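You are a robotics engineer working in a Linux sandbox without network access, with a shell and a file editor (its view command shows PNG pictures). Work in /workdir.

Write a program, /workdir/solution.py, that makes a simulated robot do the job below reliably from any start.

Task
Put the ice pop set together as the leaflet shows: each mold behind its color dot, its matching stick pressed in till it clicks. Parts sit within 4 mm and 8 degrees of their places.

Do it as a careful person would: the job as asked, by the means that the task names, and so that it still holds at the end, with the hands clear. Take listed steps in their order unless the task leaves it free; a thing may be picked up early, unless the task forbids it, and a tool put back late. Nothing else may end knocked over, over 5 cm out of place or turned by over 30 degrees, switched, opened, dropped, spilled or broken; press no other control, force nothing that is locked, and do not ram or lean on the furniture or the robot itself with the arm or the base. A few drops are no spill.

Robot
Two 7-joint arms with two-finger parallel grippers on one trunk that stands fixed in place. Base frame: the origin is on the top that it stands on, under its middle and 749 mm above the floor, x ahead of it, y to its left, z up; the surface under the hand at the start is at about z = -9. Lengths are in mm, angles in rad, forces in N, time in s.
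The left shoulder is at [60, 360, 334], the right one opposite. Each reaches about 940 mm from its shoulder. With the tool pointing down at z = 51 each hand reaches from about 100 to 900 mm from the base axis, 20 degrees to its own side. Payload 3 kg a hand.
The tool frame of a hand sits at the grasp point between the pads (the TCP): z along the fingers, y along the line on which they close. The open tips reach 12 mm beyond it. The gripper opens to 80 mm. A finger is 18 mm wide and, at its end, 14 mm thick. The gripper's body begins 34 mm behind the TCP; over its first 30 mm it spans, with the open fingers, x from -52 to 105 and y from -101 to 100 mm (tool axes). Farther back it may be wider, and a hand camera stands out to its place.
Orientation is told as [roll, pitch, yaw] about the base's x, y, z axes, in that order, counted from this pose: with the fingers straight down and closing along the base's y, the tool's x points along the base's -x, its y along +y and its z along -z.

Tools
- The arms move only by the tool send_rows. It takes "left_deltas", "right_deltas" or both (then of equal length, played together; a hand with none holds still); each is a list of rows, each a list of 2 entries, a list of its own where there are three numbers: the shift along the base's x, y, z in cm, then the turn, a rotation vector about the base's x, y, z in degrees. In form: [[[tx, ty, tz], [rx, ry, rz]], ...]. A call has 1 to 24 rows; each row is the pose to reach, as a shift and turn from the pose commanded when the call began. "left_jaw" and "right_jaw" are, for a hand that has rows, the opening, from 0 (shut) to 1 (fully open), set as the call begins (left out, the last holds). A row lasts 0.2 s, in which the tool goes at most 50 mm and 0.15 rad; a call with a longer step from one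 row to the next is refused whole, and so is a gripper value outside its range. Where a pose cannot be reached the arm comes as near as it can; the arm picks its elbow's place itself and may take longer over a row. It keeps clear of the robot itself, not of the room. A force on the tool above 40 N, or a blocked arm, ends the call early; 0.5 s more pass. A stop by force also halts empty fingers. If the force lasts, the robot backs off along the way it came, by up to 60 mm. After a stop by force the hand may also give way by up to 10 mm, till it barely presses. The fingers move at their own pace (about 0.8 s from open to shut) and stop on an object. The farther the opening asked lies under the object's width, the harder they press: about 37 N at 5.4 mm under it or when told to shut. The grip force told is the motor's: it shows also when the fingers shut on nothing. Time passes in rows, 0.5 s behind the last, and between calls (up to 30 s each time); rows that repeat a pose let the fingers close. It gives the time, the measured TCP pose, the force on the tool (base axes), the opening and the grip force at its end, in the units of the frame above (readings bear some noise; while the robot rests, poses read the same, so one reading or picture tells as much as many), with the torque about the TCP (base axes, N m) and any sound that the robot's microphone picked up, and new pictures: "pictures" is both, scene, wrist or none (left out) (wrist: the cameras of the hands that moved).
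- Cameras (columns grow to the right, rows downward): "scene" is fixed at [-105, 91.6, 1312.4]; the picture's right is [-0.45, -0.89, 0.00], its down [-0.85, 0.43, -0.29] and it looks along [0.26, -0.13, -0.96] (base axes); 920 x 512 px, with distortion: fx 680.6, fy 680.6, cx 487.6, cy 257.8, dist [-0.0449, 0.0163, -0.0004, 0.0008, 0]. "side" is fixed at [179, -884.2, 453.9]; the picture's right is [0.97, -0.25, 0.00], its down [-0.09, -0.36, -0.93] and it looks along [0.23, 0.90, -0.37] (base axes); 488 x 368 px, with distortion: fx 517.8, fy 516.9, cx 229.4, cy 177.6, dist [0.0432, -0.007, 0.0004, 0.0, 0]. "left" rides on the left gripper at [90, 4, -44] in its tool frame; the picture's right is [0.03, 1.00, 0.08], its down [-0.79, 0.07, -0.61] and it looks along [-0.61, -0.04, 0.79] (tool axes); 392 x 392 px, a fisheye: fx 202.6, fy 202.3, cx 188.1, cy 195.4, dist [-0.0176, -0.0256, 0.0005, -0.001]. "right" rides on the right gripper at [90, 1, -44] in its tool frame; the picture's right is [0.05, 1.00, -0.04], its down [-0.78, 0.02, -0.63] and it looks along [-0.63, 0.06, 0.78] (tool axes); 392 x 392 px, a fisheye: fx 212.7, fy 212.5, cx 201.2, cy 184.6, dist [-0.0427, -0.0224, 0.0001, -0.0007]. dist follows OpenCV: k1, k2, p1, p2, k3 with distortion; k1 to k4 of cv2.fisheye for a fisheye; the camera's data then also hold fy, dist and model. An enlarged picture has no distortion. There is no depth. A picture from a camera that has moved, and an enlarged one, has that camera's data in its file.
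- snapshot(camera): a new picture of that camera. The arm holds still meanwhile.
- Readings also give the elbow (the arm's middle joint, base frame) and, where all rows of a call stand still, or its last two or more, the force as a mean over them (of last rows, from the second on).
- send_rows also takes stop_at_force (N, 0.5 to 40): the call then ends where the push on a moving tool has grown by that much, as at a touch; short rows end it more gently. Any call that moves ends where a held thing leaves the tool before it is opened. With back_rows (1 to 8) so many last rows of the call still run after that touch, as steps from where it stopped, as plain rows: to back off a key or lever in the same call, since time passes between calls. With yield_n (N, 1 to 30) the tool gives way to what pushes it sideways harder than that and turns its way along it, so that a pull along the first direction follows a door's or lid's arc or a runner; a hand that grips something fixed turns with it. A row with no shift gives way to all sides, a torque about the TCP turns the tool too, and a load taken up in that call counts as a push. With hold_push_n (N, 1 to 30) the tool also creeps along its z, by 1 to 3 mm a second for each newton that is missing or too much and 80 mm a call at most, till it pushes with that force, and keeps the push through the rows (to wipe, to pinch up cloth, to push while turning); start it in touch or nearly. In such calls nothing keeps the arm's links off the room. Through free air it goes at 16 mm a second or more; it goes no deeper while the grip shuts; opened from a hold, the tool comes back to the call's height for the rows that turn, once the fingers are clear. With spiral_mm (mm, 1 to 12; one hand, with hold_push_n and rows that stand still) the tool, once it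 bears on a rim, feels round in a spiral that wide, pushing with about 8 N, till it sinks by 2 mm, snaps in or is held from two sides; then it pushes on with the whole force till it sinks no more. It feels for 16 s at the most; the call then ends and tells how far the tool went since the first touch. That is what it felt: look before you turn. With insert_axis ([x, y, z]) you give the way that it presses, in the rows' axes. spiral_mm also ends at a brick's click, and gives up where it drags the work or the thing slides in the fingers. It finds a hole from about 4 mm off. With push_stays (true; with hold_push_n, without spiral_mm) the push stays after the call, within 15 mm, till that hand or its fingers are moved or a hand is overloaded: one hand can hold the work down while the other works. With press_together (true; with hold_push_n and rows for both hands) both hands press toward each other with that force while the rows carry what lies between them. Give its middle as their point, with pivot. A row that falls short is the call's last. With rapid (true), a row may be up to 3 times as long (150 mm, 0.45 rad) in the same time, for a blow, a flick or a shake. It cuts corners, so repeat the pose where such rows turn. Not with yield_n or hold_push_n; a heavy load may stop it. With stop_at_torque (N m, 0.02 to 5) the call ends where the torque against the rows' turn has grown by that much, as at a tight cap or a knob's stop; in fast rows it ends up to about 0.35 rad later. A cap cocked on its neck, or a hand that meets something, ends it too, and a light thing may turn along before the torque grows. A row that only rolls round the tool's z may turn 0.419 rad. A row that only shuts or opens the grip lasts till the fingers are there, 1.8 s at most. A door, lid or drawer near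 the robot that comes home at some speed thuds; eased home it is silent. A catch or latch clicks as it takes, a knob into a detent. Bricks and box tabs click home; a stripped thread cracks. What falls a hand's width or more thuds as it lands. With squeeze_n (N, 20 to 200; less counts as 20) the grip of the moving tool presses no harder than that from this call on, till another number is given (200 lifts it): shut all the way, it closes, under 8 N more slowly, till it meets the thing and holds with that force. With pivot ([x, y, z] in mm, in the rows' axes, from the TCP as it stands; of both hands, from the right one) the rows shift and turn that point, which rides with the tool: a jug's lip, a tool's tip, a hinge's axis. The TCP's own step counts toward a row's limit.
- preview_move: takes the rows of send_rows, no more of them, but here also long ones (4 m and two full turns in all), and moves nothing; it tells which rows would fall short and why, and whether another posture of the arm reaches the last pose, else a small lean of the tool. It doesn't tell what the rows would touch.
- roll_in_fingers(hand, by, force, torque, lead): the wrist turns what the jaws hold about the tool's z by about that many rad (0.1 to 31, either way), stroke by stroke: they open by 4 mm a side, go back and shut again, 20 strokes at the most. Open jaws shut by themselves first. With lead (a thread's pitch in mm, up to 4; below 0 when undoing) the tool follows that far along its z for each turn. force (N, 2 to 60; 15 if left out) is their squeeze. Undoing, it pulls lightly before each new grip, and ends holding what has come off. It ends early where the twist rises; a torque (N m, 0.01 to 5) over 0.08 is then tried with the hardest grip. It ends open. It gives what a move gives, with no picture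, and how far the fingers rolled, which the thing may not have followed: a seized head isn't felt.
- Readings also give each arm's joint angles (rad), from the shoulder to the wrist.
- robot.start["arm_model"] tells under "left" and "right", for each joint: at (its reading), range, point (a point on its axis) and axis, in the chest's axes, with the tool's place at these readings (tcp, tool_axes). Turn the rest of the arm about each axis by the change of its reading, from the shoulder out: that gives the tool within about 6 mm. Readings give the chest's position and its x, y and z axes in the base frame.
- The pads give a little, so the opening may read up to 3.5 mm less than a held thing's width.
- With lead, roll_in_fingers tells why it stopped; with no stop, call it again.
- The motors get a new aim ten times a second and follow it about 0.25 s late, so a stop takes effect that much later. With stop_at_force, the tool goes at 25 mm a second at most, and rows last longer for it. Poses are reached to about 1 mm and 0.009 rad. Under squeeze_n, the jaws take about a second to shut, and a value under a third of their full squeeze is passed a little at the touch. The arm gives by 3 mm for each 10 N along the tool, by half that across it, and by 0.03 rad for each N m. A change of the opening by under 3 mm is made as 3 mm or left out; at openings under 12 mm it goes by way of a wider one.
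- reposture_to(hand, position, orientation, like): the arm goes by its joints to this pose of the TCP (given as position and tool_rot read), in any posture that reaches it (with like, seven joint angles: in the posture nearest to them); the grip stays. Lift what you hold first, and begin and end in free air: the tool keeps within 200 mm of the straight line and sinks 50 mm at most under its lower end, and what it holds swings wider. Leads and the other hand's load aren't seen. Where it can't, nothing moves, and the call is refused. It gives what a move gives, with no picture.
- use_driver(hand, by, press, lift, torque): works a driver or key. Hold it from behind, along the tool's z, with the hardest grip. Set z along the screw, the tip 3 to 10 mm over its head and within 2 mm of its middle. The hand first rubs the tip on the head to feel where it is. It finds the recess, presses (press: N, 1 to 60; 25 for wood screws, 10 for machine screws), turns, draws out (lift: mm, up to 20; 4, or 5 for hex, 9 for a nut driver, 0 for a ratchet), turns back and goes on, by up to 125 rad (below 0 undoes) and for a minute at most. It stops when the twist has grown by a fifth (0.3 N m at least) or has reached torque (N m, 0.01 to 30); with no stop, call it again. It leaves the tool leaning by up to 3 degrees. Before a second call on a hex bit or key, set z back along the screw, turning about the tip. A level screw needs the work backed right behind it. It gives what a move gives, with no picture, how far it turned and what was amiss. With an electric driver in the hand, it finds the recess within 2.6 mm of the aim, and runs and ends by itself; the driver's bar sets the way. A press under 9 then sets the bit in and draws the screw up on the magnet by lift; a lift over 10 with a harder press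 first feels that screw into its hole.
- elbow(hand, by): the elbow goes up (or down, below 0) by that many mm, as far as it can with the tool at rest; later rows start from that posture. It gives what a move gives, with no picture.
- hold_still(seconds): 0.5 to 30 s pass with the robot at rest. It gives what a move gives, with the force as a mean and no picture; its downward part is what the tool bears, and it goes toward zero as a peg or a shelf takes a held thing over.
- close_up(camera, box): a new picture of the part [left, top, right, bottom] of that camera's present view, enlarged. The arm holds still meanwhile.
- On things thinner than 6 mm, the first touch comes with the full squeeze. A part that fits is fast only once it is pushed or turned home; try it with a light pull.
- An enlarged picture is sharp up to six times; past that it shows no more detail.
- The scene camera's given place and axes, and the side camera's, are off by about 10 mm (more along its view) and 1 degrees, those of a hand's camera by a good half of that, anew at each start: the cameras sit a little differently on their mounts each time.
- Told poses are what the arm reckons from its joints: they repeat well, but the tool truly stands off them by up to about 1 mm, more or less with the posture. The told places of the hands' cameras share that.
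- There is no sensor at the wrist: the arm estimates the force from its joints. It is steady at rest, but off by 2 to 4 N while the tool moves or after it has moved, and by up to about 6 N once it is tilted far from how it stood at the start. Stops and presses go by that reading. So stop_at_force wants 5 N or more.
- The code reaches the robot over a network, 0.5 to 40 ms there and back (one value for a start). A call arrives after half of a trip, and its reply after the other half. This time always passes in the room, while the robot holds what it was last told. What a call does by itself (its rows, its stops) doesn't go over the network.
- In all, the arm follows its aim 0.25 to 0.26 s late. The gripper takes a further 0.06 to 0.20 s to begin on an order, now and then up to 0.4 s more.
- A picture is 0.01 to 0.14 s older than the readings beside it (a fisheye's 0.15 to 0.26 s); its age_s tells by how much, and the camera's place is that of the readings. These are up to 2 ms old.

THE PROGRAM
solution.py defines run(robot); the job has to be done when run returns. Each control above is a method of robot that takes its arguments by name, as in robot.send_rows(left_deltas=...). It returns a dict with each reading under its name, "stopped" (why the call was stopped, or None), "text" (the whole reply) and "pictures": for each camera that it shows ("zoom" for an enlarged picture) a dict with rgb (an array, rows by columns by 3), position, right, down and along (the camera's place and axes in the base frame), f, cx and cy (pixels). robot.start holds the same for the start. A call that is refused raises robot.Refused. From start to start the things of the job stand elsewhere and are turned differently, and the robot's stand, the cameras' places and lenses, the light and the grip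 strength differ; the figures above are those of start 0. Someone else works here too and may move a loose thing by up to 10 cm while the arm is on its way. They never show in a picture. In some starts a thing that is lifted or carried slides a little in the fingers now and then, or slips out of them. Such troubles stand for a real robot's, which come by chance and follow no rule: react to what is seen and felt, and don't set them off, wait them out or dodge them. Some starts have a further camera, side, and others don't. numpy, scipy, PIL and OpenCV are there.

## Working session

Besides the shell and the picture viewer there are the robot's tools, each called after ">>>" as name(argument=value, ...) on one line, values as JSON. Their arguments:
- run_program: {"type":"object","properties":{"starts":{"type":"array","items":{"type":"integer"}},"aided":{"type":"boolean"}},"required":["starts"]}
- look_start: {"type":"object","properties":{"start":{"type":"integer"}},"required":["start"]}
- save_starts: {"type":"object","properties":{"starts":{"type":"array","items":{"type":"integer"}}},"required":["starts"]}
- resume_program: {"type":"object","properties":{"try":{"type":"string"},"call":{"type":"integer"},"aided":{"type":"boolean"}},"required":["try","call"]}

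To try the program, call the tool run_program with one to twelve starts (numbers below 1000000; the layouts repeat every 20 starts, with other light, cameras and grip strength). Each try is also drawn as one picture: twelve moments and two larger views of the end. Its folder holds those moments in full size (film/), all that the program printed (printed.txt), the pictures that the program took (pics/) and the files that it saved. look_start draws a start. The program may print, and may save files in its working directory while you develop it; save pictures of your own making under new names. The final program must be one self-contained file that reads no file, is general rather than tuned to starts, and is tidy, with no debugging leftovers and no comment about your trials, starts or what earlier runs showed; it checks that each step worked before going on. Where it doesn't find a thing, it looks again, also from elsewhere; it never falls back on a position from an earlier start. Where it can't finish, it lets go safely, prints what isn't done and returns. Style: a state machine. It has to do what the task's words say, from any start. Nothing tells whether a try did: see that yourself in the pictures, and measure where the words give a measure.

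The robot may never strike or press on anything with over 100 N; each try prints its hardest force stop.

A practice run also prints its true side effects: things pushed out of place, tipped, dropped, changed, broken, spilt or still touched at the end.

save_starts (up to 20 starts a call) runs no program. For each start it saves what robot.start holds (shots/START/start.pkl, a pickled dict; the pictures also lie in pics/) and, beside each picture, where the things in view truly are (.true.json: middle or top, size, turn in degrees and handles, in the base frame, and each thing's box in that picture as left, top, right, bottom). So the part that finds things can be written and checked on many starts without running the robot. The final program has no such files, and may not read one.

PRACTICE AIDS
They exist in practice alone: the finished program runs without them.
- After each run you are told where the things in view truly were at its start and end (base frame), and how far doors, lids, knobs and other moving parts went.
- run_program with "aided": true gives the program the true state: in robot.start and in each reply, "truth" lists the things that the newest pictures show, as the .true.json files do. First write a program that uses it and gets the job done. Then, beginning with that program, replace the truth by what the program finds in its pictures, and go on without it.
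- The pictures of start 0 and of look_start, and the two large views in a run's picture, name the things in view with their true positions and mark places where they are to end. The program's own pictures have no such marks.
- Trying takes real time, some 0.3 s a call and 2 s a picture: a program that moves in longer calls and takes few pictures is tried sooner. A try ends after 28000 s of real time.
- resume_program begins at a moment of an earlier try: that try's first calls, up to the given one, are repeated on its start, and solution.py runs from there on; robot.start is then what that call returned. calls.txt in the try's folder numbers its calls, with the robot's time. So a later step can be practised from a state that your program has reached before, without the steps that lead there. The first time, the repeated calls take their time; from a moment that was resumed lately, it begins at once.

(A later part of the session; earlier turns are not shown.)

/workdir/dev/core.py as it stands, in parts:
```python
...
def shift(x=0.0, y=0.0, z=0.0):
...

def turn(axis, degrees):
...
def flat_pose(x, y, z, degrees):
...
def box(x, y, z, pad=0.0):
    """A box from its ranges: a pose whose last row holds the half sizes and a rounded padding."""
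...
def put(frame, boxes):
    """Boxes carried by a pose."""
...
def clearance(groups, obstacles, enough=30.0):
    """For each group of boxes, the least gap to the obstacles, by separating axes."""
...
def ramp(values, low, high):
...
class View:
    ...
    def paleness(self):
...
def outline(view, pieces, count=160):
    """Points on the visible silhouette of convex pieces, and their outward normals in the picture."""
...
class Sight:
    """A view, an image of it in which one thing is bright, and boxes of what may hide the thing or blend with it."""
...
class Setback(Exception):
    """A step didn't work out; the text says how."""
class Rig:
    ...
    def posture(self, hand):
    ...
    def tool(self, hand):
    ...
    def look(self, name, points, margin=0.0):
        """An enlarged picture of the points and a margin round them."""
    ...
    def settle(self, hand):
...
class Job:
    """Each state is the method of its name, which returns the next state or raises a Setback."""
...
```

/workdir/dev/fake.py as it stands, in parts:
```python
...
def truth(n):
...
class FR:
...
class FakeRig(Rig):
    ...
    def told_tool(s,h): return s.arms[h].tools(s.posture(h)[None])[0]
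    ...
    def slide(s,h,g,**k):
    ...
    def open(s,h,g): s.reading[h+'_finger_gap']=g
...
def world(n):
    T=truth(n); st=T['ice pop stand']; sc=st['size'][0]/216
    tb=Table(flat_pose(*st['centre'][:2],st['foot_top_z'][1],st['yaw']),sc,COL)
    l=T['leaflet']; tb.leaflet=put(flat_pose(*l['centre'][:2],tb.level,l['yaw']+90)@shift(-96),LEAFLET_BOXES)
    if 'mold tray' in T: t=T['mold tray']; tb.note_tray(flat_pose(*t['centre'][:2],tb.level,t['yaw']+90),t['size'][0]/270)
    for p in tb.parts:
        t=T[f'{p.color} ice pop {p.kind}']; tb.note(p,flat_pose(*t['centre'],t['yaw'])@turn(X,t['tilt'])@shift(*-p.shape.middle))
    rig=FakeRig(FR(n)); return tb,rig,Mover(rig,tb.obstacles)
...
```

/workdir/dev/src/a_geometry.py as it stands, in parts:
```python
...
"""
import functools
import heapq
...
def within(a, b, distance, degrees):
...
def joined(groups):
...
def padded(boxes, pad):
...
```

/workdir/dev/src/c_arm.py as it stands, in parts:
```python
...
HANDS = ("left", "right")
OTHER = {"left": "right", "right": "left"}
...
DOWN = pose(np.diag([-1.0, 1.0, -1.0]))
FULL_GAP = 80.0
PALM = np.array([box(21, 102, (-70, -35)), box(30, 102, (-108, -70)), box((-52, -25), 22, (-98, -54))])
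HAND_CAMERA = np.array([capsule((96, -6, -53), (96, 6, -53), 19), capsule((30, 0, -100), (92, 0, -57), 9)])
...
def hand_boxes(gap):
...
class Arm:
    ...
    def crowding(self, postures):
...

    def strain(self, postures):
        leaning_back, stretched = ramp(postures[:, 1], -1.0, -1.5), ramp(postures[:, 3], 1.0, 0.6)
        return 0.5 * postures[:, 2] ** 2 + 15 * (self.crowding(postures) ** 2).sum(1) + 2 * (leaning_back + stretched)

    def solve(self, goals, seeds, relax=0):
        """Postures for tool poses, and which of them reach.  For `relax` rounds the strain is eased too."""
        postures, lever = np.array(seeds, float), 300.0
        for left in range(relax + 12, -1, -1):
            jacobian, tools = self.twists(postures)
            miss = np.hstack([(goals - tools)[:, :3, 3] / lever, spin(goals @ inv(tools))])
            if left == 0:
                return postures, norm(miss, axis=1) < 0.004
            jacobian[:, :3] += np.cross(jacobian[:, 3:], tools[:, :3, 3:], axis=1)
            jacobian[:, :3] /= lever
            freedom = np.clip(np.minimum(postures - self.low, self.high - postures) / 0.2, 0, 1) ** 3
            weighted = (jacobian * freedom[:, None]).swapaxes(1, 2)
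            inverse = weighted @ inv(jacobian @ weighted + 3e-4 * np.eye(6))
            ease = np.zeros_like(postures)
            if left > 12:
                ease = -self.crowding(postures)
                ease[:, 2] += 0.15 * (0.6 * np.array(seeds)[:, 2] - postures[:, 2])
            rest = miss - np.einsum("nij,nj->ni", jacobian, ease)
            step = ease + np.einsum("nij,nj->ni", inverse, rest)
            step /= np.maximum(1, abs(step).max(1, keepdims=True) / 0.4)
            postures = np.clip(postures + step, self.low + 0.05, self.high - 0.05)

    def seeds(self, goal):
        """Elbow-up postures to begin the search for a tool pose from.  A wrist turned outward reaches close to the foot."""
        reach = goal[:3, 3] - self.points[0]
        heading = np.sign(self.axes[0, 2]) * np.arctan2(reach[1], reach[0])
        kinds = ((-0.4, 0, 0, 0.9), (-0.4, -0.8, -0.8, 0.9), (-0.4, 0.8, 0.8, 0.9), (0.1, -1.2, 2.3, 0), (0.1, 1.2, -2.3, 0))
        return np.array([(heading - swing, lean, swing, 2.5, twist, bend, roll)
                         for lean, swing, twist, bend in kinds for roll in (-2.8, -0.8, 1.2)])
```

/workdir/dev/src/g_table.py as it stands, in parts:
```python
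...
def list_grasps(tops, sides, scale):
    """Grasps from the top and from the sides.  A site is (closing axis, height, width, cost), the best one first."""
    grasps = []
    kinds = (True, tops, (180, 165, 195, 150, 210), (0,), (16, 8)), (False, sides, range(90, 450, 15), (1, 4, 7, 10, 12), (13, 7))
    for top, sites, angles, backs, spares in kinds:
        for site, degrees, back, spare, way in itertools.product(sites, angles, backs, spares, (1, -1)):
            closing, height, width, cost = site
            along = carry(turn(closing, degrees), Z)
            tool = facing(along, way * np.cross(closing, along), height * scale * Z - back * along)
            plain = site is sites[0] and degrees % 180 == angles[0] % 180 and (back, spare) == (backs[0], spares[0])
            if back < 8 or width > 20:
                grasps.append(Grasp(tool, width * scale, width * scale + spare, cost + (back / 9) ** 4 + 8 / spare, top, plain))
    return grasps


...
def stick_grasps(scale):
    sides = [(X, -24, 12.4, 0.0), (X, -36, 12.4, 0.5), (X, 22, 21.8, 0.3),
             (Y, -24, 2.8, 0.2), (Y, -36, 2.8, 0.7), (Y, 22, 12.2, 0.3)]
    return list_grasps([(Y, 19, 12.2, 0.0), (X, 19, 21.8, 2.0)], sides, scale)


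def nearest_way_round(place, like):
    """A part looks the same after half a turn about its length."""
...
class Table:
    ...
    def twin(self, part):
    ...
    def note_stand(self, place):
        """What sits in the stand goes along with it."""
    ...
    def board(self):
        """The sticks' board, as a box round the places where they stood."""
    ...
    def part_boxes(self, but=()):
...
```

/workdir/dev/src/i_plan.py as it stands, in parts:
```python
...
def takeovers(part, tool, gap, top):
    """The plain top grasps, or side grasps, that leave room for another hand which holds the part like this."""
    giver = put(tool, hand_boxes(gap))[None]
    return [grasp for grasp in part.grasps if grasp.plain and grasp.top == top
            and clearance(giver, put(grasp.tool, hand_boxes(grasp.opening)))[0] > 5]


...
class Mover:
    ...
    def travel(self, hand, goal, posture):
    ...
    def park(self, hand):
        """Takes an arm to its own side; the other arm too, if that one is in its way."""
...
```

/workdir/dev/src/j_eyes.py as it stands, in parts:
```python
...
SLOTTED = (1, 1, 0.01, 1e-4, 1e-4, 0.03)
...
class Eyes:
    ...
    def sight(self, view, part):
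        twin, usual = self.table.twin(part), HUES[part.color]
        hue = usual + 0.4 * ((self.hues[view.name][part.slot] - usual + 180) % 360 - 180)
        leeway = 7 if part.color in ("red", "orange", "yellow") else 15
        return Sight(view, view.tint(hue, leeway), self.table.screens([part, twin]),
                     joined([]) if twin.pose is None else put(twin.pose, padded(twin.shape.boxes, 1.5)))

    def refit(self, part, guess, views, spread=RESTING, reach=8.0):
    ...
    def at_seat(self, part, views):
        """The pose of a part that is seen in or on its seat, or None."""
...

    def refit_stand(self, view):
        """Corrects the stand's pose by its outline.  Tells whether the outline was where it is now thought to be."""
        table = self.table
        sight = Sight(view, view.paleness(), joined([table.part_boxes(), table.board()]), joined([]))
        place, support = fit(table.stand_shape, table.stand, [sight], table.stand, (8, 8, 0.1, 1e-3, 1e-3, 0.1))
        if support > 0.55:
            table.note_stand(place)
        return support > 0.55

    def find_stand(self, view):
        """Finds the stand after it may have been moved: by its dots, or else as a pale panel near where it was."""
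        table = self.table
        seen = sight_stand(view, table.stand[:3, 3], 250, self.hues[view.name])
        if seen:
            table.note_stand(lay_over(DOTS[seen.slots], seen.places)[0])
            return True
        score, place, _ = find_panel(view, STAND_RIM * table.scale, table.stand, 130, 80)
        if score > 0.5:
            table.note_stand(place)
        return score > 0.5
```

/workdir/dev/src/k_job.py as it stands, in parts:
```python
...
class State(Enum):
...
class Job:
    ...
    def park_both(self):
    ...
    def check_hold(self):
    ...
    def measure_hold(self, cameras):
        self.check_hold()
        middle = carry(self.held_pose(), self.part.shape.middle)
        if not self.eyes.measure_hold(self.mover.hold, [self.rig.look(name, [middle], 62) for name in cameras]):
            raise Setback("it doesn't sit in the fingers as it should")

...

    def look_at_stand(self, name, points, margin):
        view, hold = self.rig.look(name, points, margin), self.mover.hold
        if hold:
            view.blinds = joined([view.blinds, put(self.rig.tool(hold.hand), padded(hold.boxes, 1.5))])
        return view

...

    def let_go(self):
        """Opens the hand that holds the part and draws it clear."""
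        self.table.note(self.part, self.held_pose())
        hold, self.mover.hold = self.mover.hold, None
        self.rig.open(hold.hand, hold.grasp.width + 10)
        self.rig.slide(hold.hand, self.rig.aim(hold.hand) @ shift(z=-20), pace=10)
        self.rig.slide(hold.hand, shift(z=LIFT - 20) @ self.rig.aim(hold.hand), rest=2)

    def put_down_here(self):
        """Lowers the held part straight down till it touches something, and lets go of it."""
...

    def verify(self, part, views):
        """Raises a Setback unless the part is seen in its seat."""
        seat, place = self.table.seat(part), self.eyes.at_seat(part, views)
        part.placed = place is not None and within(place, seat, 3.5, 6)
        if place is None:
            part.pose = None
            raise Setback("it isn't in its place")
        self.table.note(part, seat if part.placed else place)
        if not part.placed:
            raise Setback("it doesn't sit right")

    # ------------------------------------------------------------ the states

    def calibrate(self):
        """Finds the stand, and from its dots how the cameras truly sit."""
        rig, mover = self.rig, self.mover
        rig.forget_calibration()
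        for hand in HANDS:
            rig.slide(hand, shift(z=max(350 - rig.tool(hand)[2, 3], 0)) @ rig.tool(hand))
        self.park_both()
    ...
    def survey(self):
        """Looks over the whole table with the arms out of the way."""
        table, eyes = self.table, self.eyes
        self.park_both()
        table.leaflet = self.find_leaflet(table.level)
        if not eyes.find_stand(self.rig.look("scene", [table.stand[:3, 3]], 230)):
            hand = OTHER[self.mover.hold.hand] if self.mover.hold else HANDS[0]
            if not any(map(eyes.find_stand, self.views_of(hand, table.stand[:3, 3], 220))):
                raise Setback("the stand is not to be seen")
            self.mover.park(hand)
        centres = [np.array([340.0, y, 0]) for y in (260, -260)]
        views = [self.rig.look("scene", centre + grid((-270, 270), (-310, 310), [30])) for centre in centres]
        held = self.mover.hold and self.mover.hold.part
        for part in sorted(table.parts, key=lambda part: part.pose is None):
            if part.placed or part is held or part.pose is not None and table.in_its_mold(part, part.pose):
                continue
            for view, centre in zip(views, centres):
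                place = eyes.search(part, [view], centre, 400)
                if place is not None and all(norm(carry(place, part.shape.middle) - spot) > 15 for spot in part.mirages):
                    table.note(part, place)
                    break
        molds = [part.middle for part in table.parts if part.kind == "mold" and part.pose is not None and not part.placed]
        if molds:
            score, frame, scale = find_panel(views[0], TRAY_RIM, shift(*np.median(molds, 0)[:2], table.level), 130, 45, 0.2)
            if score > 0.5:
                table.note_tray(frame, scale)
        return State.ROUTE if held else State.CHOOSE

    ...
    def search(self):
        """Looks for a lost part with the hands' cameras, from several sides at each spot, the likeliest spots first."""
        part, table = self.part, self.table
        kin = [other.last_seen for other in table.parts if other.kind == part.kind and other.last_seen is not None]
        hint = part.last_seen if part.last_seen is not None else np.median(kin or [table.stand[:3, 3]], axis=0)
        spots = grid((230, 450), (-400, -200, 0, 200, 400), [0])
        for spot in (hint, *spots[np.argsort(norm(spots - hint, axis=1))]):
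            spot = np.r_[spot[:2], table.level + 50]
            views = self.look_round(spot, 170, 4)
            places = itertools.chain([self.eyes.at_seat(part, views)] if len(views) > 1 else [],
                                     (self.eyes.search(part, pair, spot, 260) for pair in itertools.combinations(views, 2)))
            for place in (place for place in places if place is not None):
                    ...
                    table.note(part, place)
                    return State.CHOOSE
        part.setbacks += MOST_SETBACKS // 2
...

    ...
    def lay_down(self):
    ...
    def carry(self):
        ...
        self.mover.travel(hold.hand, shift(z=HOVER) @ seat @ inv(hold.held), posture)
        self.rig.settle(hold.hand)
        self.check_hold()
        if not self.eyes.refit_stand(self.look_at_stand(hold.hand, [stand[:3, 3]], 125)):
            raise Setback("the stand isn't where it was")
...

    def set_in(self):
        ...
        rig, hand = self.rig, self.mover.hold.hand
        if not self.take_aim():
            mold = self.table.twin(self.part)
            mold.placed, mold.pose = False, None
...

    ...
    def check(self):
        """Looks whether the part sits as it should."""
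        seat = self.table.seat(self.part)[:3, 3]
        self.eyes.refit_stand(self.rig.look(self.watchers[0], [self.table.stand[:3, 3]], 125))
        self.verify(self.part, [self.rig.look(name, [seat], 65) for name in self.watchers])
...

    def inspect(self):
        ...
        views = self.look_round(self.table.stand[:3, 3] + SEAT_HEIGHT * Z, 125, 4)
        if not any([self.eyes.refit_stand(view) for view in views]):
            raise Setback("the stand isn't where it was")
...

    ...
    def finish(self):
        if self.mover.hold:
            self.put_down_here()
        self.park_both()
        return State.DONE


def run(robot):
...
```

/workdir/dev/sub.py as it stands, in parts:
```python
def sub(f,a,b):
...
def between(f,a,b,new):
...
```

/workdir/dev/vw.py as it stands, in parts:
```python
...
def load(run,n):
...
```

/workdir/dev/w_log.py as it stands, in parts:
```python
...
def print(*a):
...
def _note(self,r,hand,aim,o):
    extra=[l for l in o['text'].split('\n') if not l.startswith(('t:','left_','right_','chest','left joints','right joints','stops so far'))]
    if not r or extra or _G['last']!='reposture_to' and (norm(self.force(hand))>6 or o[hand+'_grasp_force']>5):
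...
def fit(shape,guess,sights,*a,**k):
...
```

```bash
cd /workdir; for s in 3 9; do grep -n -B9 "meet the robot\|near the robot" runs/013_start$s/log.txt | grep "plan\|refit\|robot" | cut -c1-140; done; cat dev/p_coll.py | head -50
```

```text
37:  61.1     send right [ 246.9 -211.   188.7] off [ 8.9 -0.1  0.8] gap 80.0 F [ 1.5 -2.9 -0.9] NOT REACHED  ["right hand out of reach, app
317- 407.2   refit purple mold [61] [0.88] [0.6 0.3] ERR [ 1.4  0.  -0.4] tilt 86/86
319- 407.2   plan purple mold cost 8.1 left z -45 w 44 open 51 tilt 4 lift 110 [ 1.5 -0.2 -0.7  2.9  2.7 -0.4 -1.9]
326: 417.6     send left [228.9 258.5 134.2] off [  0.1   0.8 -20. ] gap 52.0 F [-0.9 -0.6 -0.8] NOT REACHED  ["left hand out of reach, appr
477- 602.9   plan purple mold cost 10.1 left z -45 w 44 open 51 tilt 4 lift 110 [ 1.5 -0.2 -0.7  2.9  2.7 -0.4 -1.9]
485: 613.5     send left [229.3 258.3 133.7] off [  0.4  -0.1 -20.5] gap 50.4 F [-0.6 -0.8 -1.4] NOT REACHED  ["left hand out of reach, appr
646- 785.2   refit green stick [115] [1.0] [1.6 1.6] ERR [0.9 0.1 0.6] tilt 0/0
647- 785.2   refit yellow stick [115] [0.97] [0.8 1.5] ERR [1.  0.7 0.7] tilt 0/0
649- 785.2   plan yellow stick cost 10.9 right z 19 w 22 open 38 tilt 0 lift 63 [ 0.6 -0.3 -0.6  2.9  2.8 -0.5 -0.3]
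653- 793.0   refit yellow stick [116] [0.98] [0.3 1.1] ERR [0.8 0.6 0.7] tilt 0/0
655: 795.0     send right [ 226.5 -388.5  110.3] off [ 0.4 -0.5 23.5] gap 37.5 F [-1.2 -0.3  1.3] NOT REACHED  ["right hand out of reach, ap
847-1006.3   refit green stick [141] [1.0] [0.6 0. ] ERR [ 0.8 -0.2  0.5] tilt 0/0
848-1006.3   refit yellow stick [141] [0.97] [1.1 1.3] ERR [1.  0.5 0.6] tilt 0/0
850-1006.3   plan yellow stick cost 13.2 right z 19 w 22 open 38 tilt 0 lift 63 [ 0.5 -0.3 -0.6  2.9  2.8 -0.5 -0.3]
854-1013.4   refit yellow stick [142] [1.0] [0.4 1. ] ERR [0.7 0.8 0.5] tilt 0/0
856:1015.5     send right [ 226.2 -388.2  110.2] off [ 0.2 -0.4 23.5] gap 38.0 F [ 2.2 -0.2  2.1] NOT REACHED  ["right hand out of reach, ap
892-1053.2   refit blue stick [147] [0.97] [1.3 2.2] ERR [0.6 0.4 0.6] tilt 0/0
893-1053.2   refit green stick [147] [1.0] [1.3 1.7] ERR [0.8 0.1 0.6] tilt 0/0
894-1053.2   refit yellow stick [147] [0.99] [0.3 0.5] ERR [0.9 0.7 0.5] tilt 0/0
896-1053.2   plan yellow stick cost 18.4 right z 19 w 22 open 38 tilt 0 lift 63 [ 0.8 -0.3 -0.7  2.9  2.7 -0.5 -0.1]
899-1060.4   refit yellow stick [148] [0.99] [0.3 0.8] ERR [0.7 0.5 0.4] tilt 0/0
901:1062.3     send right [ 226.1 -387.7  114.4] off [ 0.2  0.4 27.8] gap 38.0 F [ 0.4 -2.2  0.4] NOT REACHED  ["right hand out of reach, ap
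218- 280.3   plan red mold cost 6.9 left z -54 w 42 open 55 tilt 4 lift 110 [ 1.6 -0.2 -0.7  2.9  2.7 -0.4 -1.9]
226: 290.9     send left [220.3 245.1 134. ] off [  0.9   0.4 -21.2] gap 54.7 F [ 0.3  0.8 -0.7] NOT REACHED  ["left hand out of reach, appr
260- 313.6   plan red mold cost 8.9 left z -54 w 42 open 55 tilt 4 lift 110 [ 1.6 -0.2 -0.8  2.9  2.6 -0.4 -1.9]
268: 324.4     send left [219.9 245.5 133.9] off [ -0.1   0.5 -21.3] gap 54.7 F [-0.1  0.6 -1.1] NOT REACHED  ["left hand out of reach, appr
372- 442.6   refit blue mold [65] [0.69] [3.  0.9] ERR [-0.7 -0.6  0.3] tilt 86/86
373- 442.6   refit green mold [65] [0.51] [6.5 1.6] ERR [ 1.  15.   0.3] tilt 86/86
374- 442.6   refit purple mold [65] [0.99] [0.6 0.4] ERR [0.2 0.4 0.4] tilt 86/86
376- 442.6   plan purple mold cost 19.2 left z -26 w 44 open 57 tilt 4 lift 110 [ 1.1 -0.2 -0.7  2.9  2.7 -0.4  0.8]
378: 449.0     send left [251.3 319.4  98.9] off [-2.2  0.6 27.6] gap 57.0 F [0.3 1.  0.1] NOT REACHED  ["left hand out of reach, approached
550- 648.9   refit purple mold [94] [0.99] [3.7 0.3] ERR [ 0.1 -0.3  0.4] tilt 86/86
552- 648.9   plan purple mold cost 17.6 left z -54 w 42 open 49 tilt 4 lift 110 [ 1.  -0.3 -0.5  3.   2.7 -0.3  0.9]
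555: 656.5     send left [221.7 317.7 122. ] off [-3.6  0.3 58.7] gap 49.0 F [ 1.2 -1.   0.3] NOT REACHED stopped in row 2 (left hand): the 
759- 906.5   refit blue stick [123] [1.0] [1.8 1.8] ERR [-0.7 -0.4  1. ] tilt 0/0
760- 906.5   refit green stick [123] [0.95] [0.9 0.8] ERR [-1.1  0.1  0.6] tilt 2/0
761- 906.5   refit orange stick [123] [0.94] [0.8 0.7] ERR [-0.4  0.2  1. ] tilt 0/0
763- 906.5   plan orange stick cost 11.0 right z 19 w 22 open 38 tilt 0 lift 63 [-0.6 -0.4  0.6  3.  -2.7 -0.5 -0.5]
766- 911.9   refit orange stick [124] [0.95] [0.4 0.2] ERR [-0.1  0.1  0.9] tilt 0/0
768: 914.5     send right [ 208.1 -311.6  112.9] off [ 1.6  1.1 27.4] gap 37.2 F [1.  1.  1.7] NOT REACHED  ["right hand out of reach, appro
772: 917.2     send right [ 209.6 -311.5  112.7] off [ 1.5  0.1 -0.2] gap 37.2 F [1.4 0.2 0.9] NOT REACHED stopped in row 2 (right hand): th
1072-1297.1   refit green stick [169] [1.0] [1.9 1.4] ERR [-1.3 -0.3  0.4] tilt 1/0
1074-1297.1   plan green stick cost 11.0 right z 19 w 22 open 38 tilt 1 lift 63 [ 0.5 -0.3 -0.5  3.   2.8 -0.5  0.3]
1078-1302.9   refit green stick [170] [0.99] [0.3 0.6] ERR [-1.  -0.4  0.3] tilt 1/0
1080:1304.4     send right [ 207.9 -382.8  120. ] off [ 0.5 -0.4 35.1] gap 38.0 F [ 1.5 -1.3  1.8] NOT REACHED  ["right hand out of reach, a
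1101-1325.4   refit green stick [175] [1.0] [0.3 0.3] ERR [-0.9 -0.2  0.3] tilt 1/0
1103-1325.4   plan green stick cost 12.9 right z 19 w 22 open 38 tilt 1 lift 63 [-0.9 -0.3  0.5  3.  -2.8 -0.5 -0.6]
1106-1330.4   refit green stick [176] [0.99] [0.2 0.1] ERR [-1.  -0.3  0.2] tilt 1/0
1108:1332.3     send right [ 207.8 -382.4  115.4] off [ 0.6  0.1 30.7] gap 38.0 F [ 2.6 -1.4  2.6] NOT REACHED  ["right hand out of reach, a

import pickle,re
def run(robot):
    job=Job(robot); rig,mv=job.rig,job.mover
    for h in HANDS: rig.slide(h, shift(z=max(350 - rig.tool(h)[2, 3], 0)) @ rig.tool(h))
    for h in HANDS: mv.park(h)
    rng=np.random.default_rng(1); out=[]; last={}
    note=rig.note
    def n2(h,a,r): last['t']=r['text']; return note(h,a,r)
    rig.note=n2
    def why(t): return [l for l in t.split('\n') if 'reach' in l]
    def row(h,g):
        return [((g-rig.aims[h])[:3,3]/10).tolist(),np.degrees(spin(g@inv(rig.aims[h]))).tolist()]
    def probe(h,start,way,tag,lows):
        try:
            if not mv.go(h,[start]): return
        except Setback as e: print(e); return
        q0=rig.posture(h)
        for z in lows:
            a=shift(z=z-start[2,3])@start; b=shift(*(way*260))@a
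            gs=[a]+[shift(*(way*k*12))@a for k in range(1,23)]
            r=robot.preview_move(**{h+'_deltas':[row(h,g) for g in gs]})
            out.append(dict(kind='preview',tag=tag,hand=h,goals=gs,text=r['text'],q=q0,other=rig.posture(OTHER[h])))
        for k in (130,260):
            ok=rig.slide(h,shift(*(way*k))@start,pace=25)
            if not ok: break
        lim=rig.told_tool(h); q=rig.posture(h); t=why(last['t'])
        rig.slide(h,shift(*(-way*70))@lim,pace=35)
        acc=None
        for d in (0,4,8,12,16,20,25,30,40,50):
            g=shift(*(-way*d))@lim; qq,_=rig.arms[h].solve(g[None],q[None])
            try: rig.swing(h,g,qq[0]); acc=d; break
            except robot.Refused as e: err=str(e)
        out.append(dict(kind='real',tag=tag,hand=h,tool=lim,q=q,other=rig.posture(OTHER[h]),text=t,acc=acc,q2=rig.posture(h),way=way))
        rig.slide(h,start,pace=40)
        pickle.dump(out,open('coll.pkl','wb'))
    for i in range(26):
        az=np.radians(rng.uniform(-55,15)); way=-np.array([np.cos(az),np.sin(az),0])
        p=np.array([60,360,rng.uniform(150,260)])-way*330
        probe('right',flat_pose(*p,rng.uniform(-180,180))@turn(Y,rng.choice([0,0,20,-20]))@DOWN,way,'other',(20,85))
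    mv.park('right')
    for i in range(22):
        deg=rng.uniform(-50,10); az=np.radians(deg); way=-np.array([np.cos(az),np.sin(az),0])
        p=np.array([60,360,rng.uniform(150,170)])-way*340
        probe('left',flat_pose(*p,deg+rng.uniform(-40,40))@turn(Y,rng.uniform(15,50))@turn(Z,rng.choice([0,180]))@DOWN,way,'own',(20,85))
    for i in range(10):
        az=np.radians(rng.uniform(-50,50)); way=-np.array([np.cos(az),np.sin(az),0])
        p=np.array([-40,0,rng.uniform(170,240)])-way*330
        probe('left',flat_pose(*p,rng.uniform(-180,180))@DOWN,way,'mast',(20,85))
    pickle.dump(robot.start,open('start.pkl','wb'))
```

```bash
cd /workdir; cat > dev/p_flip.py <<'E'

import pickle,re
def run(robot):
    job=Job(robot); rig,mv=job.rig,job.mover
    for h in HANDS: rig.slide(h, shift(z=max(350 - rig.tool(h)[2, 3], 0)) @ rig.tool(h))
    for h in HANDS: mv.park(h)
    mv.obstacles=lambda but: np.array([box(1500,1500,(-100,45))])
    rng=np.random.default_rng(1); out=[]; last={}
    note=rig.note
    def n2(h,a,r): last['t']=r['text']; return note(h,a,r)
    rig.note=n2
    def why(t): return [l for l in t.split('\n') if 'reach' in l or 'stopped' in l]
    h='left'; arm=rig.arms[h]; n=0
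    while n<36:
        r=rng.uniform(148,205); az=rng.uniform(-30,30); z=rng.choice([110,150])
        g=flat_pose(60,360,0,az)@shift(r,0,z)@turn(Z,rng.uniform(-35,35))@turn(Y,rng.choice([0,0,10]))@turn(Z,180)@DOWN
        s=rng.choice([-1,1]); sw=rng.uniform(0.3,2.4)*s
        q,ok=arm.solve(g[None],np.array([[np.radians(az)-sw,0.1,sw,2.5,-2.3*s,0,0]]),30)
        if not ok[0] or abs(q[0,4])<1.8: continue
        n+=1
        try: mv.travel(h,g,q[0])
        except Setback as e: out.append(dict(fail=str(e),q=q[0],g=g)); continue
        rec=[(rig.told_tool(h),rig.posture(h),[])]
        pv=robot.preview_move(left_deltas=[[[0,0,-k],[0,0,0]] for k in range(1,int(z/10)-3)])['text']
        for k in range(1,int(z/10)-3):
            ok=rig.slide(h,shift(z=-10*k)@g); rec.append((rig.told_tool(h),rig.posture(h),why(last['t'])))
            if not ok: break
        rig.slide(h,g,pace=15); rec.append((rig.told_tool(h),rig.posture(h),why(last['t'])))
        out.append(dict(q=q[0],g=g,rec=rec,pv=pv))
        pickle.dump(out,open('flip.pkl','wb'))
    pickle.dump(robot.start,open('start.pkl','wb'))
E
cd dev; python3 - <<'E'
from sub import *
sub('c_arm.py','box((-52, -25), 22, (-98, -54))','box((-52, -21), 17, (-98, -45))')
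sub('g_table.py','(0,), (16, 8))','(0,), (14, 8))')
sub('i_plan.py','hand_boxes(grasp.opening)))[0] > 5]','hand_boxes(grasp.opening)))[0] > 3]')
from fake import *
for n in range(20):
    T=truth(n); print(n,T.get('mold tray',{}).get('centre'),end='; ')
E
./build.sh dev/p_flip.py
```

```text
0 [303.0, 191.0, -2.0]; 1 [304.0, 321.0, -1.0]; 2 [406.0, 255.0, -1.0]; 3 None; 4 [333.0, 302.0, 2.0]; 5 [359.0, 364.0, 4.0]; 6 [372.0, 274.0, 5.0]; 7 [290.0, 284.0, 5.0]; 8 [370.0, 268.0, 1.0]; 9 [293.0, 239.0, 1.0]; 10 [412.0, 268.0, -2.0]; 11 [328.0, 203.0, -3.0]; 12 None; 13 [320.0, 169.0, 4.0]; 14 [317.0, 313.0, -2.0]; 15 [348.0, 206.0, 2.0]; 16 [383.0, 261.0, 4.0]; 17 [311.0, 252.0, 1.0]; 18 [370.0, 224.0, 6.0]; 19 [326.0, 250.0, 4.0]; 
```

>>> run_program(starts=[10], aided=true)

```text
start 10: the program ran to its end; ended at 577 s after 503 calls; force stops 0; side effects: none; picture: runs/014_start10/film.png
truly, at the start (base frame, mm): ice pop stand middle [380.0, -5.0, 17.0], turned 168.0 degrees; red ice pop mold middle [351.0, 283.0, 8.0], turned 76.0 degrees; orange ice pop mold middle [503.0, 320.0, 8.0], turned 58.0 degrees; yellow ice pop mold middle [446.0, 184.0, 8.0], turned -109.0 degrees; green ice pop mold middle [460.0, 259.0, 8.0], turned 61.0 degrees; blue ice pop mold middle [326.0, 215.0, 8.0], turned -105.0 degrees; purple ice pop mold middle [371.0, 365.0, 8.0], turned 76.0 degrees; red ice pop stick middle [229.0, -318.0, 58.0], turned -93.0 degrees; orange ice pop stick middle [342.0, -191.0, 58.0], turned -85.0 degrees; yellow ice pop stick middle [314.0, -335.0, 58.0], turned 64.0 degrees; green ice pop stick middle [328.0, -263.0, 58.0], turned -106.0 degrees; blue ice pop stick middle [243.0, -246.0, 58.0], turned 79.0 degrees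; purple ice pop stick middle [257.0, -174.0, 58.0], turned -101.0 degrees; leaflet middle [614.0, -24.0, 124.0], turned -103.0 degrees; mold tray middle [412.0, 268.0, -2.0], turned -104.0 degrees; bamboo drying board middle [285.0, -255.0, 26.0], turned -101.0 degrees
truly, at the end (base frame, mm): ice pop stand middle [380.0, -5.0, 17.0], turned 168.0 degrees; red ice pop mold middle [351.0, 283.0, 8.0], turned 76.0 degrees; orange ice pop mold middle [503.0, 320.0, 8.0], turned 58.0 degrees; yellow ice pop mold middle [446.0, 184.0, 8.0], turned -109.0 degrees; green ice pop mold middle [460.0, 259.0, 8.0], turned 61.0 degrees; blue ice pop mold middle [326.0, 215.0, 8.0], turned -105.0 degrees; purple ice pop mold middle [371.0, 365.0, 8.0], turned 76.0 degrees; red ice pop stick middle [229.0, -318.0, 58.0], turned -93.0 degrees; orange ice pop stick middle [342.0, -191.0, 58.0], turned -85.0 degrees; yellow ice pop stick middle [314.0, -335.0, 58.0], turned 64.0 degrees; green ice pop stick middle [328.0, -263.0, 58.0], turned -106.0 degrees; blue ice pop stick middle [243.0, -246.0, 58.0], turned 79.0 degrees; purple ice pop stick middle [257.0, -174.0, 58.0], turned -101.0 degrees; mold tray middle [412.0, 268.0, -2.0], turned -104.0 degrees
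```

```bash
cd /workdir; cat > dev/t14.py <<'E'
from fake import *
O=pickle.load(open('/workdir/runs/014_start10/flip.pkl','rb')); rig=FakeRig(FR(10)); arm=rig.arms['left']
for o in O:
    r=norm(o['g'][:2,3]-(60,360))
    if 'fail' in o: print('FAIL r%.0f'%r,o['q'],o['fail']); continue
    rec=o['rec']; T,q,w=rec[-2]; hb=put(T,hand_boxes(80))
    c=[clearance(b[None,None],arm.column,60)[0] for b in hb]
    print('r%.0f z%.0f>%.0f'%(r,rec[0][0][2,3],T[2,3]),rec[0][1][1:6],q[1:6],'col %.0f@%d'%(min(c),np.argmin(c)),' '.join(x.split('row 1: ')[-1][:28] for x in w),'| up' if rec[-1][2] else '')
print(O[0]['pv'],O[1].get('pv'))
E
cd dev; python3 t14.py
```

```text
r195 z110>51 [-0.3  -1.29  2.91  2.38 -0.42] [-0.14 -2.35  3.02  1.84 -0.1 ] col 51@8 joint 1, 4 at its end (1 is  | up
r179 z110>40 [ 0.26  1.35  2.8   2.61 -0.53] [ 0.4   0.81  2.84  2.17 -0.34] col 40@8  
r152 z150>110 [-0.37  0.56  2.98 -2.74 -0.51] [-0.17  0.62  2.97 -2.83 -0.32] col 5@8 the arm would meet the robot 
r187 z110>110 [-0.1   1.15  2.85 -2.88 -0.35] [-0.1   1.14  2.85 -2.88 -0.35] col 41@8 the arm would meet the robot 
r199 z110>40 [-0.24 -2.05  2.71  2.78 -0.52] [-0.45 -2.34  2.74  2.32 -0.37] col 60@0  
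r200 z110>40 [-0.25 -2.03  2.71  2.78 -0.52] [-0.44 -2.4   2.72  2.41 -0.35] col 60@0  
r160 z110>40 [-0.31  1.54  2.87 -2.66 -0.47] [-0.38  2.23  2.89 -2.28 -0.24] col 22@8  
r169 z110>40 [ 0.34 -1.52  2.84 -2.6  -0.51] [ 0.41 -0.91  2.85 -2.25 -0.29] col 31@8  
r189 z110>110 [-0.13 -1.2   2.86  2.75 -0.35] [-0.13 -1.2   2.86  2.75 -0.35] col 45@8 the arm would meet the robot | up
r163 z150>120 [-0.34 -0.61  2.95  2.74 -0.51] [-0.2  -0.7   2.94  2.78 -0.37] col 16@8 stopped in row 1 (left hand) 
r196 z150>59 [-0.24  0.77  2.84 -2.79 -0.5 ] [-0.17  2.3   2.91 -2.27 -0.17] col 52@8 the arm would meet the robot 
r160 z110>40 [-0.17 -1.74  2.85  2.76 -0.47] [-0.36 -2.31  2.92  2.11 -0.29] col 21@8  
r203 z110>40 [-0.27  1.96  2.73 -2.61 -0.55] [-0.46  2.3   2.77 -2.14 -0.42] col 60@0  
r187 z150>115 [-0.31 -0.82  2.88  2.67 -0.53] [-0.14 -1.05  2.87  2.79 -0.37] col 42@8 the arm would meet the robot 
r156 z110>40 [-0.26  1.59  2.86 -2.71 -0.48] [-0.36  2.28  2.89 -2.27 -0.26] col 18@8  
r170 z110>58 [-0.29  1.68  2.83 -2.57 -0.53] [-0.38  2.12  2.87 -2.24 -0.39] col 33@8 the arm would meet the robot 
r169 z150>112 [-0.3  -0.55  2.92  2.81 -0.5 ] [-0.13 -0.73  2.91  2.88 -0.33] col 23@8 the arm would meet the robot 
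r163 z110>110 [-0.15  0.76  2.94 -2.82 -0.33] [-0.15  0.76  2.94 -2.82 -0.33] col 16@8 the arm would meet the robot 
r191 z150>110 [-0.24 -0.7   2.85  2.82 -0.5 ] [-0.09 -1.2   2.84  2.88 -0.35] col 47@8 the arm would meet the robot 
r164 z115>115 [-0.16 -0.75  2.92  2.81 -0.35] [-0.16 -0.75  2.92  2.81 -0.35] col 22@8 the arm would meet the robot | up
r196 z150>40 [-0.3  -0.9   2.85  2.67 -0.53] [-0.21 -2.88  2.88  2.35 -0.08] col 33@12  
r153 z112>111 [-0.17  0.64  2.96 -2.76 -0.32] [-0.17  0.64  2.96 -2.76 -0.32] col 16@8 the arm would meet the robot 
r190 z110>110 [-0.1  -1.2   2.85  2.84 -0.35] [-0.1  -1.2   2.85  2.84 -0.35] col 44@8 the arm would meet the robot 
FAIL r187 [ 1.77 -0.18 -1.21  2.88  2.64 -0.36  0.08] the left arm was stopped on its way
FAIL r172 [ 1.22 -0.17 -0.99  2.92  2.7  -0.35  1.09] the left arm was stopped on its way
r195 z110>80 [-0.21  1.29  2.88 -2.55 -0.38] [-0.17  1.83  2.89 -2.42 -0.26] col 43@7 stopped in row 1 (left hand) 
r156 z150>110 [-0.34  0.53  2.96 -2.78 -0.51] [-0.15  0.65  2.95 -2.85 -0.32] col 9@8 the arm would meet the robot 
r153 z110>110 [-0.17 -0.61  2.97  2.82 -0.32] [-0.17 -0.61  2.97  2.82 -0.32] col 8@8 the arm would meet the robot 
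r193 z110>40 [ 0.18 -0.96  2.73 -2.79 -0.51] [ 0.39 -0.62  2.75 -2.39 -0.33] col 54@8  
FAIL r152 [-2.31 -0.19  1.64  2.87 -2.73 -0.47 -0.41] the left arm was stopped on its way
r191 z149>110 [-0.3  -0.85  2.87  2.67 -0.52] [-0.11 -1.22  2.85  2.85 -0.35] col 44@8 the arm would meet the robot 
r176 z150>110 [-0.33  0.75  2.91 -2.68 -0.52] [-0.12  0.92  2.89 -2.86 -0.34] col 32@8 the arm would meet the robot 
r196 z150>40 [-0.24  0.74  2.84 -2.81 -0.5 ] [-0.22  2.88  2.88 -2.36 -0.08] col 52@8  
r171 z150>110 [-0.34  0.71  2.93 -2.69 -0.52] [-0.13  0.85  2.91 -2.83 -0.33] col 24@8 the arm would meet the robot 
r151 z150>113 [-0.32 -0.36  2.96  2.88 -0.49] [-0.17 -0.53  2.97  2.88 -0.33] col 8@8 the arm would meet the robot | up
r151 z113>112 [-0.17 -0.58  2.96  2.85 -0.33] [-0.17 -0.58  2.96  2.85 -0.32] col 11@8 the arm would meet the robot | up
left hand would fall short: row 7 (row 7: joint 1, 4 at its end (1 is at the shoulder); short by 11.0 mm and 0.0 rad; another posture of the arm reaches the last pose) every row is in reach
```

```bash
cd /workdir/dev; python3 - <<'E'
from sub import *
between('c_arm.py','    def strain(self, postures):','    def solve(','''    def strain(self, postures):
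        """How ill a posture lends itself to straight moves of the tool."""
        _, lean, swing, bend, twist, _, _ = postures.T
        leaning_back, stretched = ramp(lean, -1.0, -1.5), ramp(bend, 1.0, 0.6)
        locked = ramp(abs(twist), 2.0, 2.4) * ramp(lean, 0.25, 0.1)
        return 0.5 * swing ** 2 + 15 * (self.crowding(postures) ** 2).sum(1) + 2 * (leaning_back + stretched) + 30 * locked

''')
sub('c_arm.py','(0.1, -1.2, 2.3, 0), (0.1, 1.2, -2.3, 0))','(0.5, -1.2, -2.3, 0), (0.5, 1.2, 2.3, 0))')
sub('g_table.py','(180, 165, 195, 150, 210), (0,)','(180, 165, 195, 150, 210, 135, 225), (0,)')
sub('g_table.py','[(Y, 19, 12.2, 0.0), (X, 19, 21.8, 2.0)]','[(Y, 19, 12.2, 0.0), (X, 19, 21.8, 1.5), (Y, 30, 12.2, 2.5), (X, 30, 21.8, 4.0)]')
sub('j_eyes.py','put(twin.pose, padded(twin.shape.boxes, 1.5))','put(twin.pose, padded(twin.shape.boxes, -0.5))')
between('j_eyes.py','    def refit_stand(','    def find_stand(','''    def refit_stand(self, views):
        """Corrects the stand's pose by its outline.  Tells whether the outline was where it is now thought to be."""
        table = self.table
        sights = [Sight(view, view.paleness(), joined([table.part_boxes(), table.board()]), joined([])) for view in views]
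        place, support = fit(table.stand_shape, table.stand, sights, table.stand, (8, 8, 0.1, 1e-3, 1e-3, 0.1))
        if support > 0.6:
            table.note_stand(place)
        return support > 0.6

''')
between('k_job.py','    def look_at_stand(','    def let_go(','''    def post_watcher(self):
        hand = self.mover.hold.hand
        self.watchers = [hand, OTHER[hand]] if self.mover.watch(self.table.seat(self.part)) else [hand]
        self.rig.settle(self.watchers[-1])

    def watch(self, place, margin):
        """The views of a place that the working hand and the watching one have."""
        views, hold = [self.rig.look(name, [place[:3, 3]], margin) for name in self.watchers], self.mover.hold
        for view in views if hold else []:
            view.blinds = joined([view.blinds, put(self.rig.tool(hold.hand), padded(hold.boxes, 1.5))])
        return views

    def take_aim(self):
        """Sees how the part sits in the hand and, for a stick, where exactly its mold is.  Tells if that is there."""
        self.measure_hold(self.watchers)
        if self.part.kind == "mold":
            return True
        mold = self.table.twin(self.part)
        place, support = self.eyes.refit(mold, self.table.seat(mold), self.watch(mold.pose, 60), SLOTTED, 4)
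        if support > 0.6:
            self.table.note(mold, place)
        return support > 0.3

''')
sub('k_job.py','''        self.rig.settle(hold.hand)
        self.check_hold()
        if not self.eyes.refit_stand(self.look_at_stand(hold.hand, [stand[:3, 3]], 125)):''','''        self.check_hold()
        self.post_watcher()
        if not self.eyes.refit_stand(self.watch(stand, 125)):''')
sub('k_job.py','''        self.take_aim()
        rig.slide(hand, shift(z=14)''','''        self.post_watcher()
        self.take_aim()
        rig.slide(hand, shift(z=14)''')
between('k_job.py','        seat = self.table.seat(self.part)[:3, 3]\n        self.eyes.refit_stand','        return State.CHOOSE','''        self.verify(self.part, self.watch(self.table.seat(self.part), 65))
''')
sub('k_job.py',"if not any([self.eyes.refit_stand(view) for view in views]):","if not (views and self.eyes.refit_stand(views)):")
between('k_job.py','    def verify(','    # ------------------------------------------------------------ the states','''    def accept(self, part, place):
        """Notes where a part is seen, and whether it is done with that."""
        seat = self.table.seat(part)
        part.placed = (part.kind == "mold" or part.clicked) and within(nearest_way_round(place, seat), seat, 5, 7)
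        self.table.note(part, seat if part.placed else place)

    def verify(self, part, views):
        """Raises a Setback unless the part is seen in its seat."""
        place = self.eyes.at_seat(part, views)
        if place is None:
            part.placed, part.pose = False, None
            raise Setback("it isn't in its place")
        self.accept(part, place)
        if not part.placed:
            raise Setback("it doesn't sit right")

''')
sub('k_job.py','''                    table.note(part, place)
                    return State.CHOOSE''','''                    self.accept(part, place)
                    return State.CHOOSE''')
sub('k_job.py','''        if self.mover.hold:
            self.put_down_here()
        self.park_both()''','''        if self.mover.hold:
            with contextlib.suppress(Setback, self.rig.robot.Refused):
                self.lay_down()
        if self.mover.hold:
            self.put_down_here()
        self.park_both()''')
sub('a_geometry.py','import functools','import contextlib\nimport functools')
sub('/workdir/dev/w_log.py',"'stops so far'))","'stops so far','head pan'))")
E
./build.sh dev/w_log.py
(timeout 570 python3 fake.py "[1,7,9,2]" x > /tmp/f0.txt 2>&1 &  timeout 570 python3 fake.py "[3,14,15,16,8]" x > /tmp/f1.txt 2>&1; wait); cat /tmp/f0.txt /tmp/f1.txt
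```

```text
1 y:Lf(c11.3 t4 z-26 r2 w43) | o:Lfs(c14.5 t11 z-63 r5 w41) | r:R(c19.1 t26 z-24 r4 w43) RELAY[ 593. -363.] R | p:L(c18.2 t41 z-21 r5 w43) RELAY[527. 358.] L | b:L(c11.3 t4 z-54 r2 w41) | g:L | y:L(c13.5 t30 z30 r4 w21) | o:L | r:R | p:R | b:R | g:R swings 113 129 s
7 y:Lf | o:R(c9.2 t4 z-26 r4 w43) | r:R(c18.7 t26 z-24 r5 w43) RELAY[ 587. -365.] R | p:Lfs(c19.3 t11 z-53 r4 w42) RELAY[511. 424.] L | b:L(c12.0 t19 z-29 r1 w43) | g:L | y:R | o:R | r:R | p:R | b:L | g:L swings 129 146 s
9 y:R(c10.3 t4 z-26 r3 w44) | o:R | r:R(c9.1 t4 z-26 r6 w44) | p:Lfs(c20.4 t11 z-53 r2 w42) RELAY[474. 344.] L | b:R(c9.1 t4 z-54 r3 w42) | g:R(c10.7 t4 z-26 r3 w44) | y:R | o:Rfs(c40.5 t0 z19 r10 w22) | r:L | p:R(c5.7 t45 z19 r10 w12) in3 | b:R | g:R(c6.7 t45 z19 r10 w22) swings 140 132 s
2 y:L | o:L | r:R | p:R | b:L | g:L | y:L | o:L | r:R(c6.6 t45 z19 r7 w21) | p:R | b:L(c9.9 t30 z30 r6 w21) | g:L swings 104 100 s
3 y:Lf(c10.0 t4 z-26 r4 w45) | o:L | r:R | p:Lfs(c12.0 t11 z-63 r12 w42) | b:L | g:R | yellow stick !! the right arm has no free way [] swings 80 56 s
14 y:R | o:L | r:R(c17.9 t26 z-50 r5 w40) RELAY[ 592. -361.] R | p:L(c18.2 t41 z-23 r4 w42) RELAY[538. 445.] L | b:R | g:L(c10.2 t4 z-44 r1 w41) | y:R | o:R | r:R | p:R | b:R | g:R swings 101 148 s
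15 y:R(c11.7 t4 z-44 r2 w40) | o:R | r:R | p:R(c9.9 t4 z-44 r5 w40) | b:L | g:L | y:L | o:L | r:R | p:R | b:R(c6.1 t30 z19 r8 w20) | g:R swings 103 135 s
16 y:L | o:L | r:R | p:Lf | b:L | g:L | y:R | o:L | r:L(c6.2 t0 z19 r9 w21) w58 | p:R(c7.0 t45 z19 r6 w21) | b:R | g:R swings 107 98 s
8 y:L | o:L | r:R | p:Lf(c10.6 t4 z-44 r2 w44) | b:L | g:Lf(c10.2 t4 z-44 r2 w44) | y:L(c5.5 t15 z19 r7 w13) | o:R | r:R(c8.2 t45 z30 r3 w13) | p:L | b:R | g:R swings 104 107 s
```

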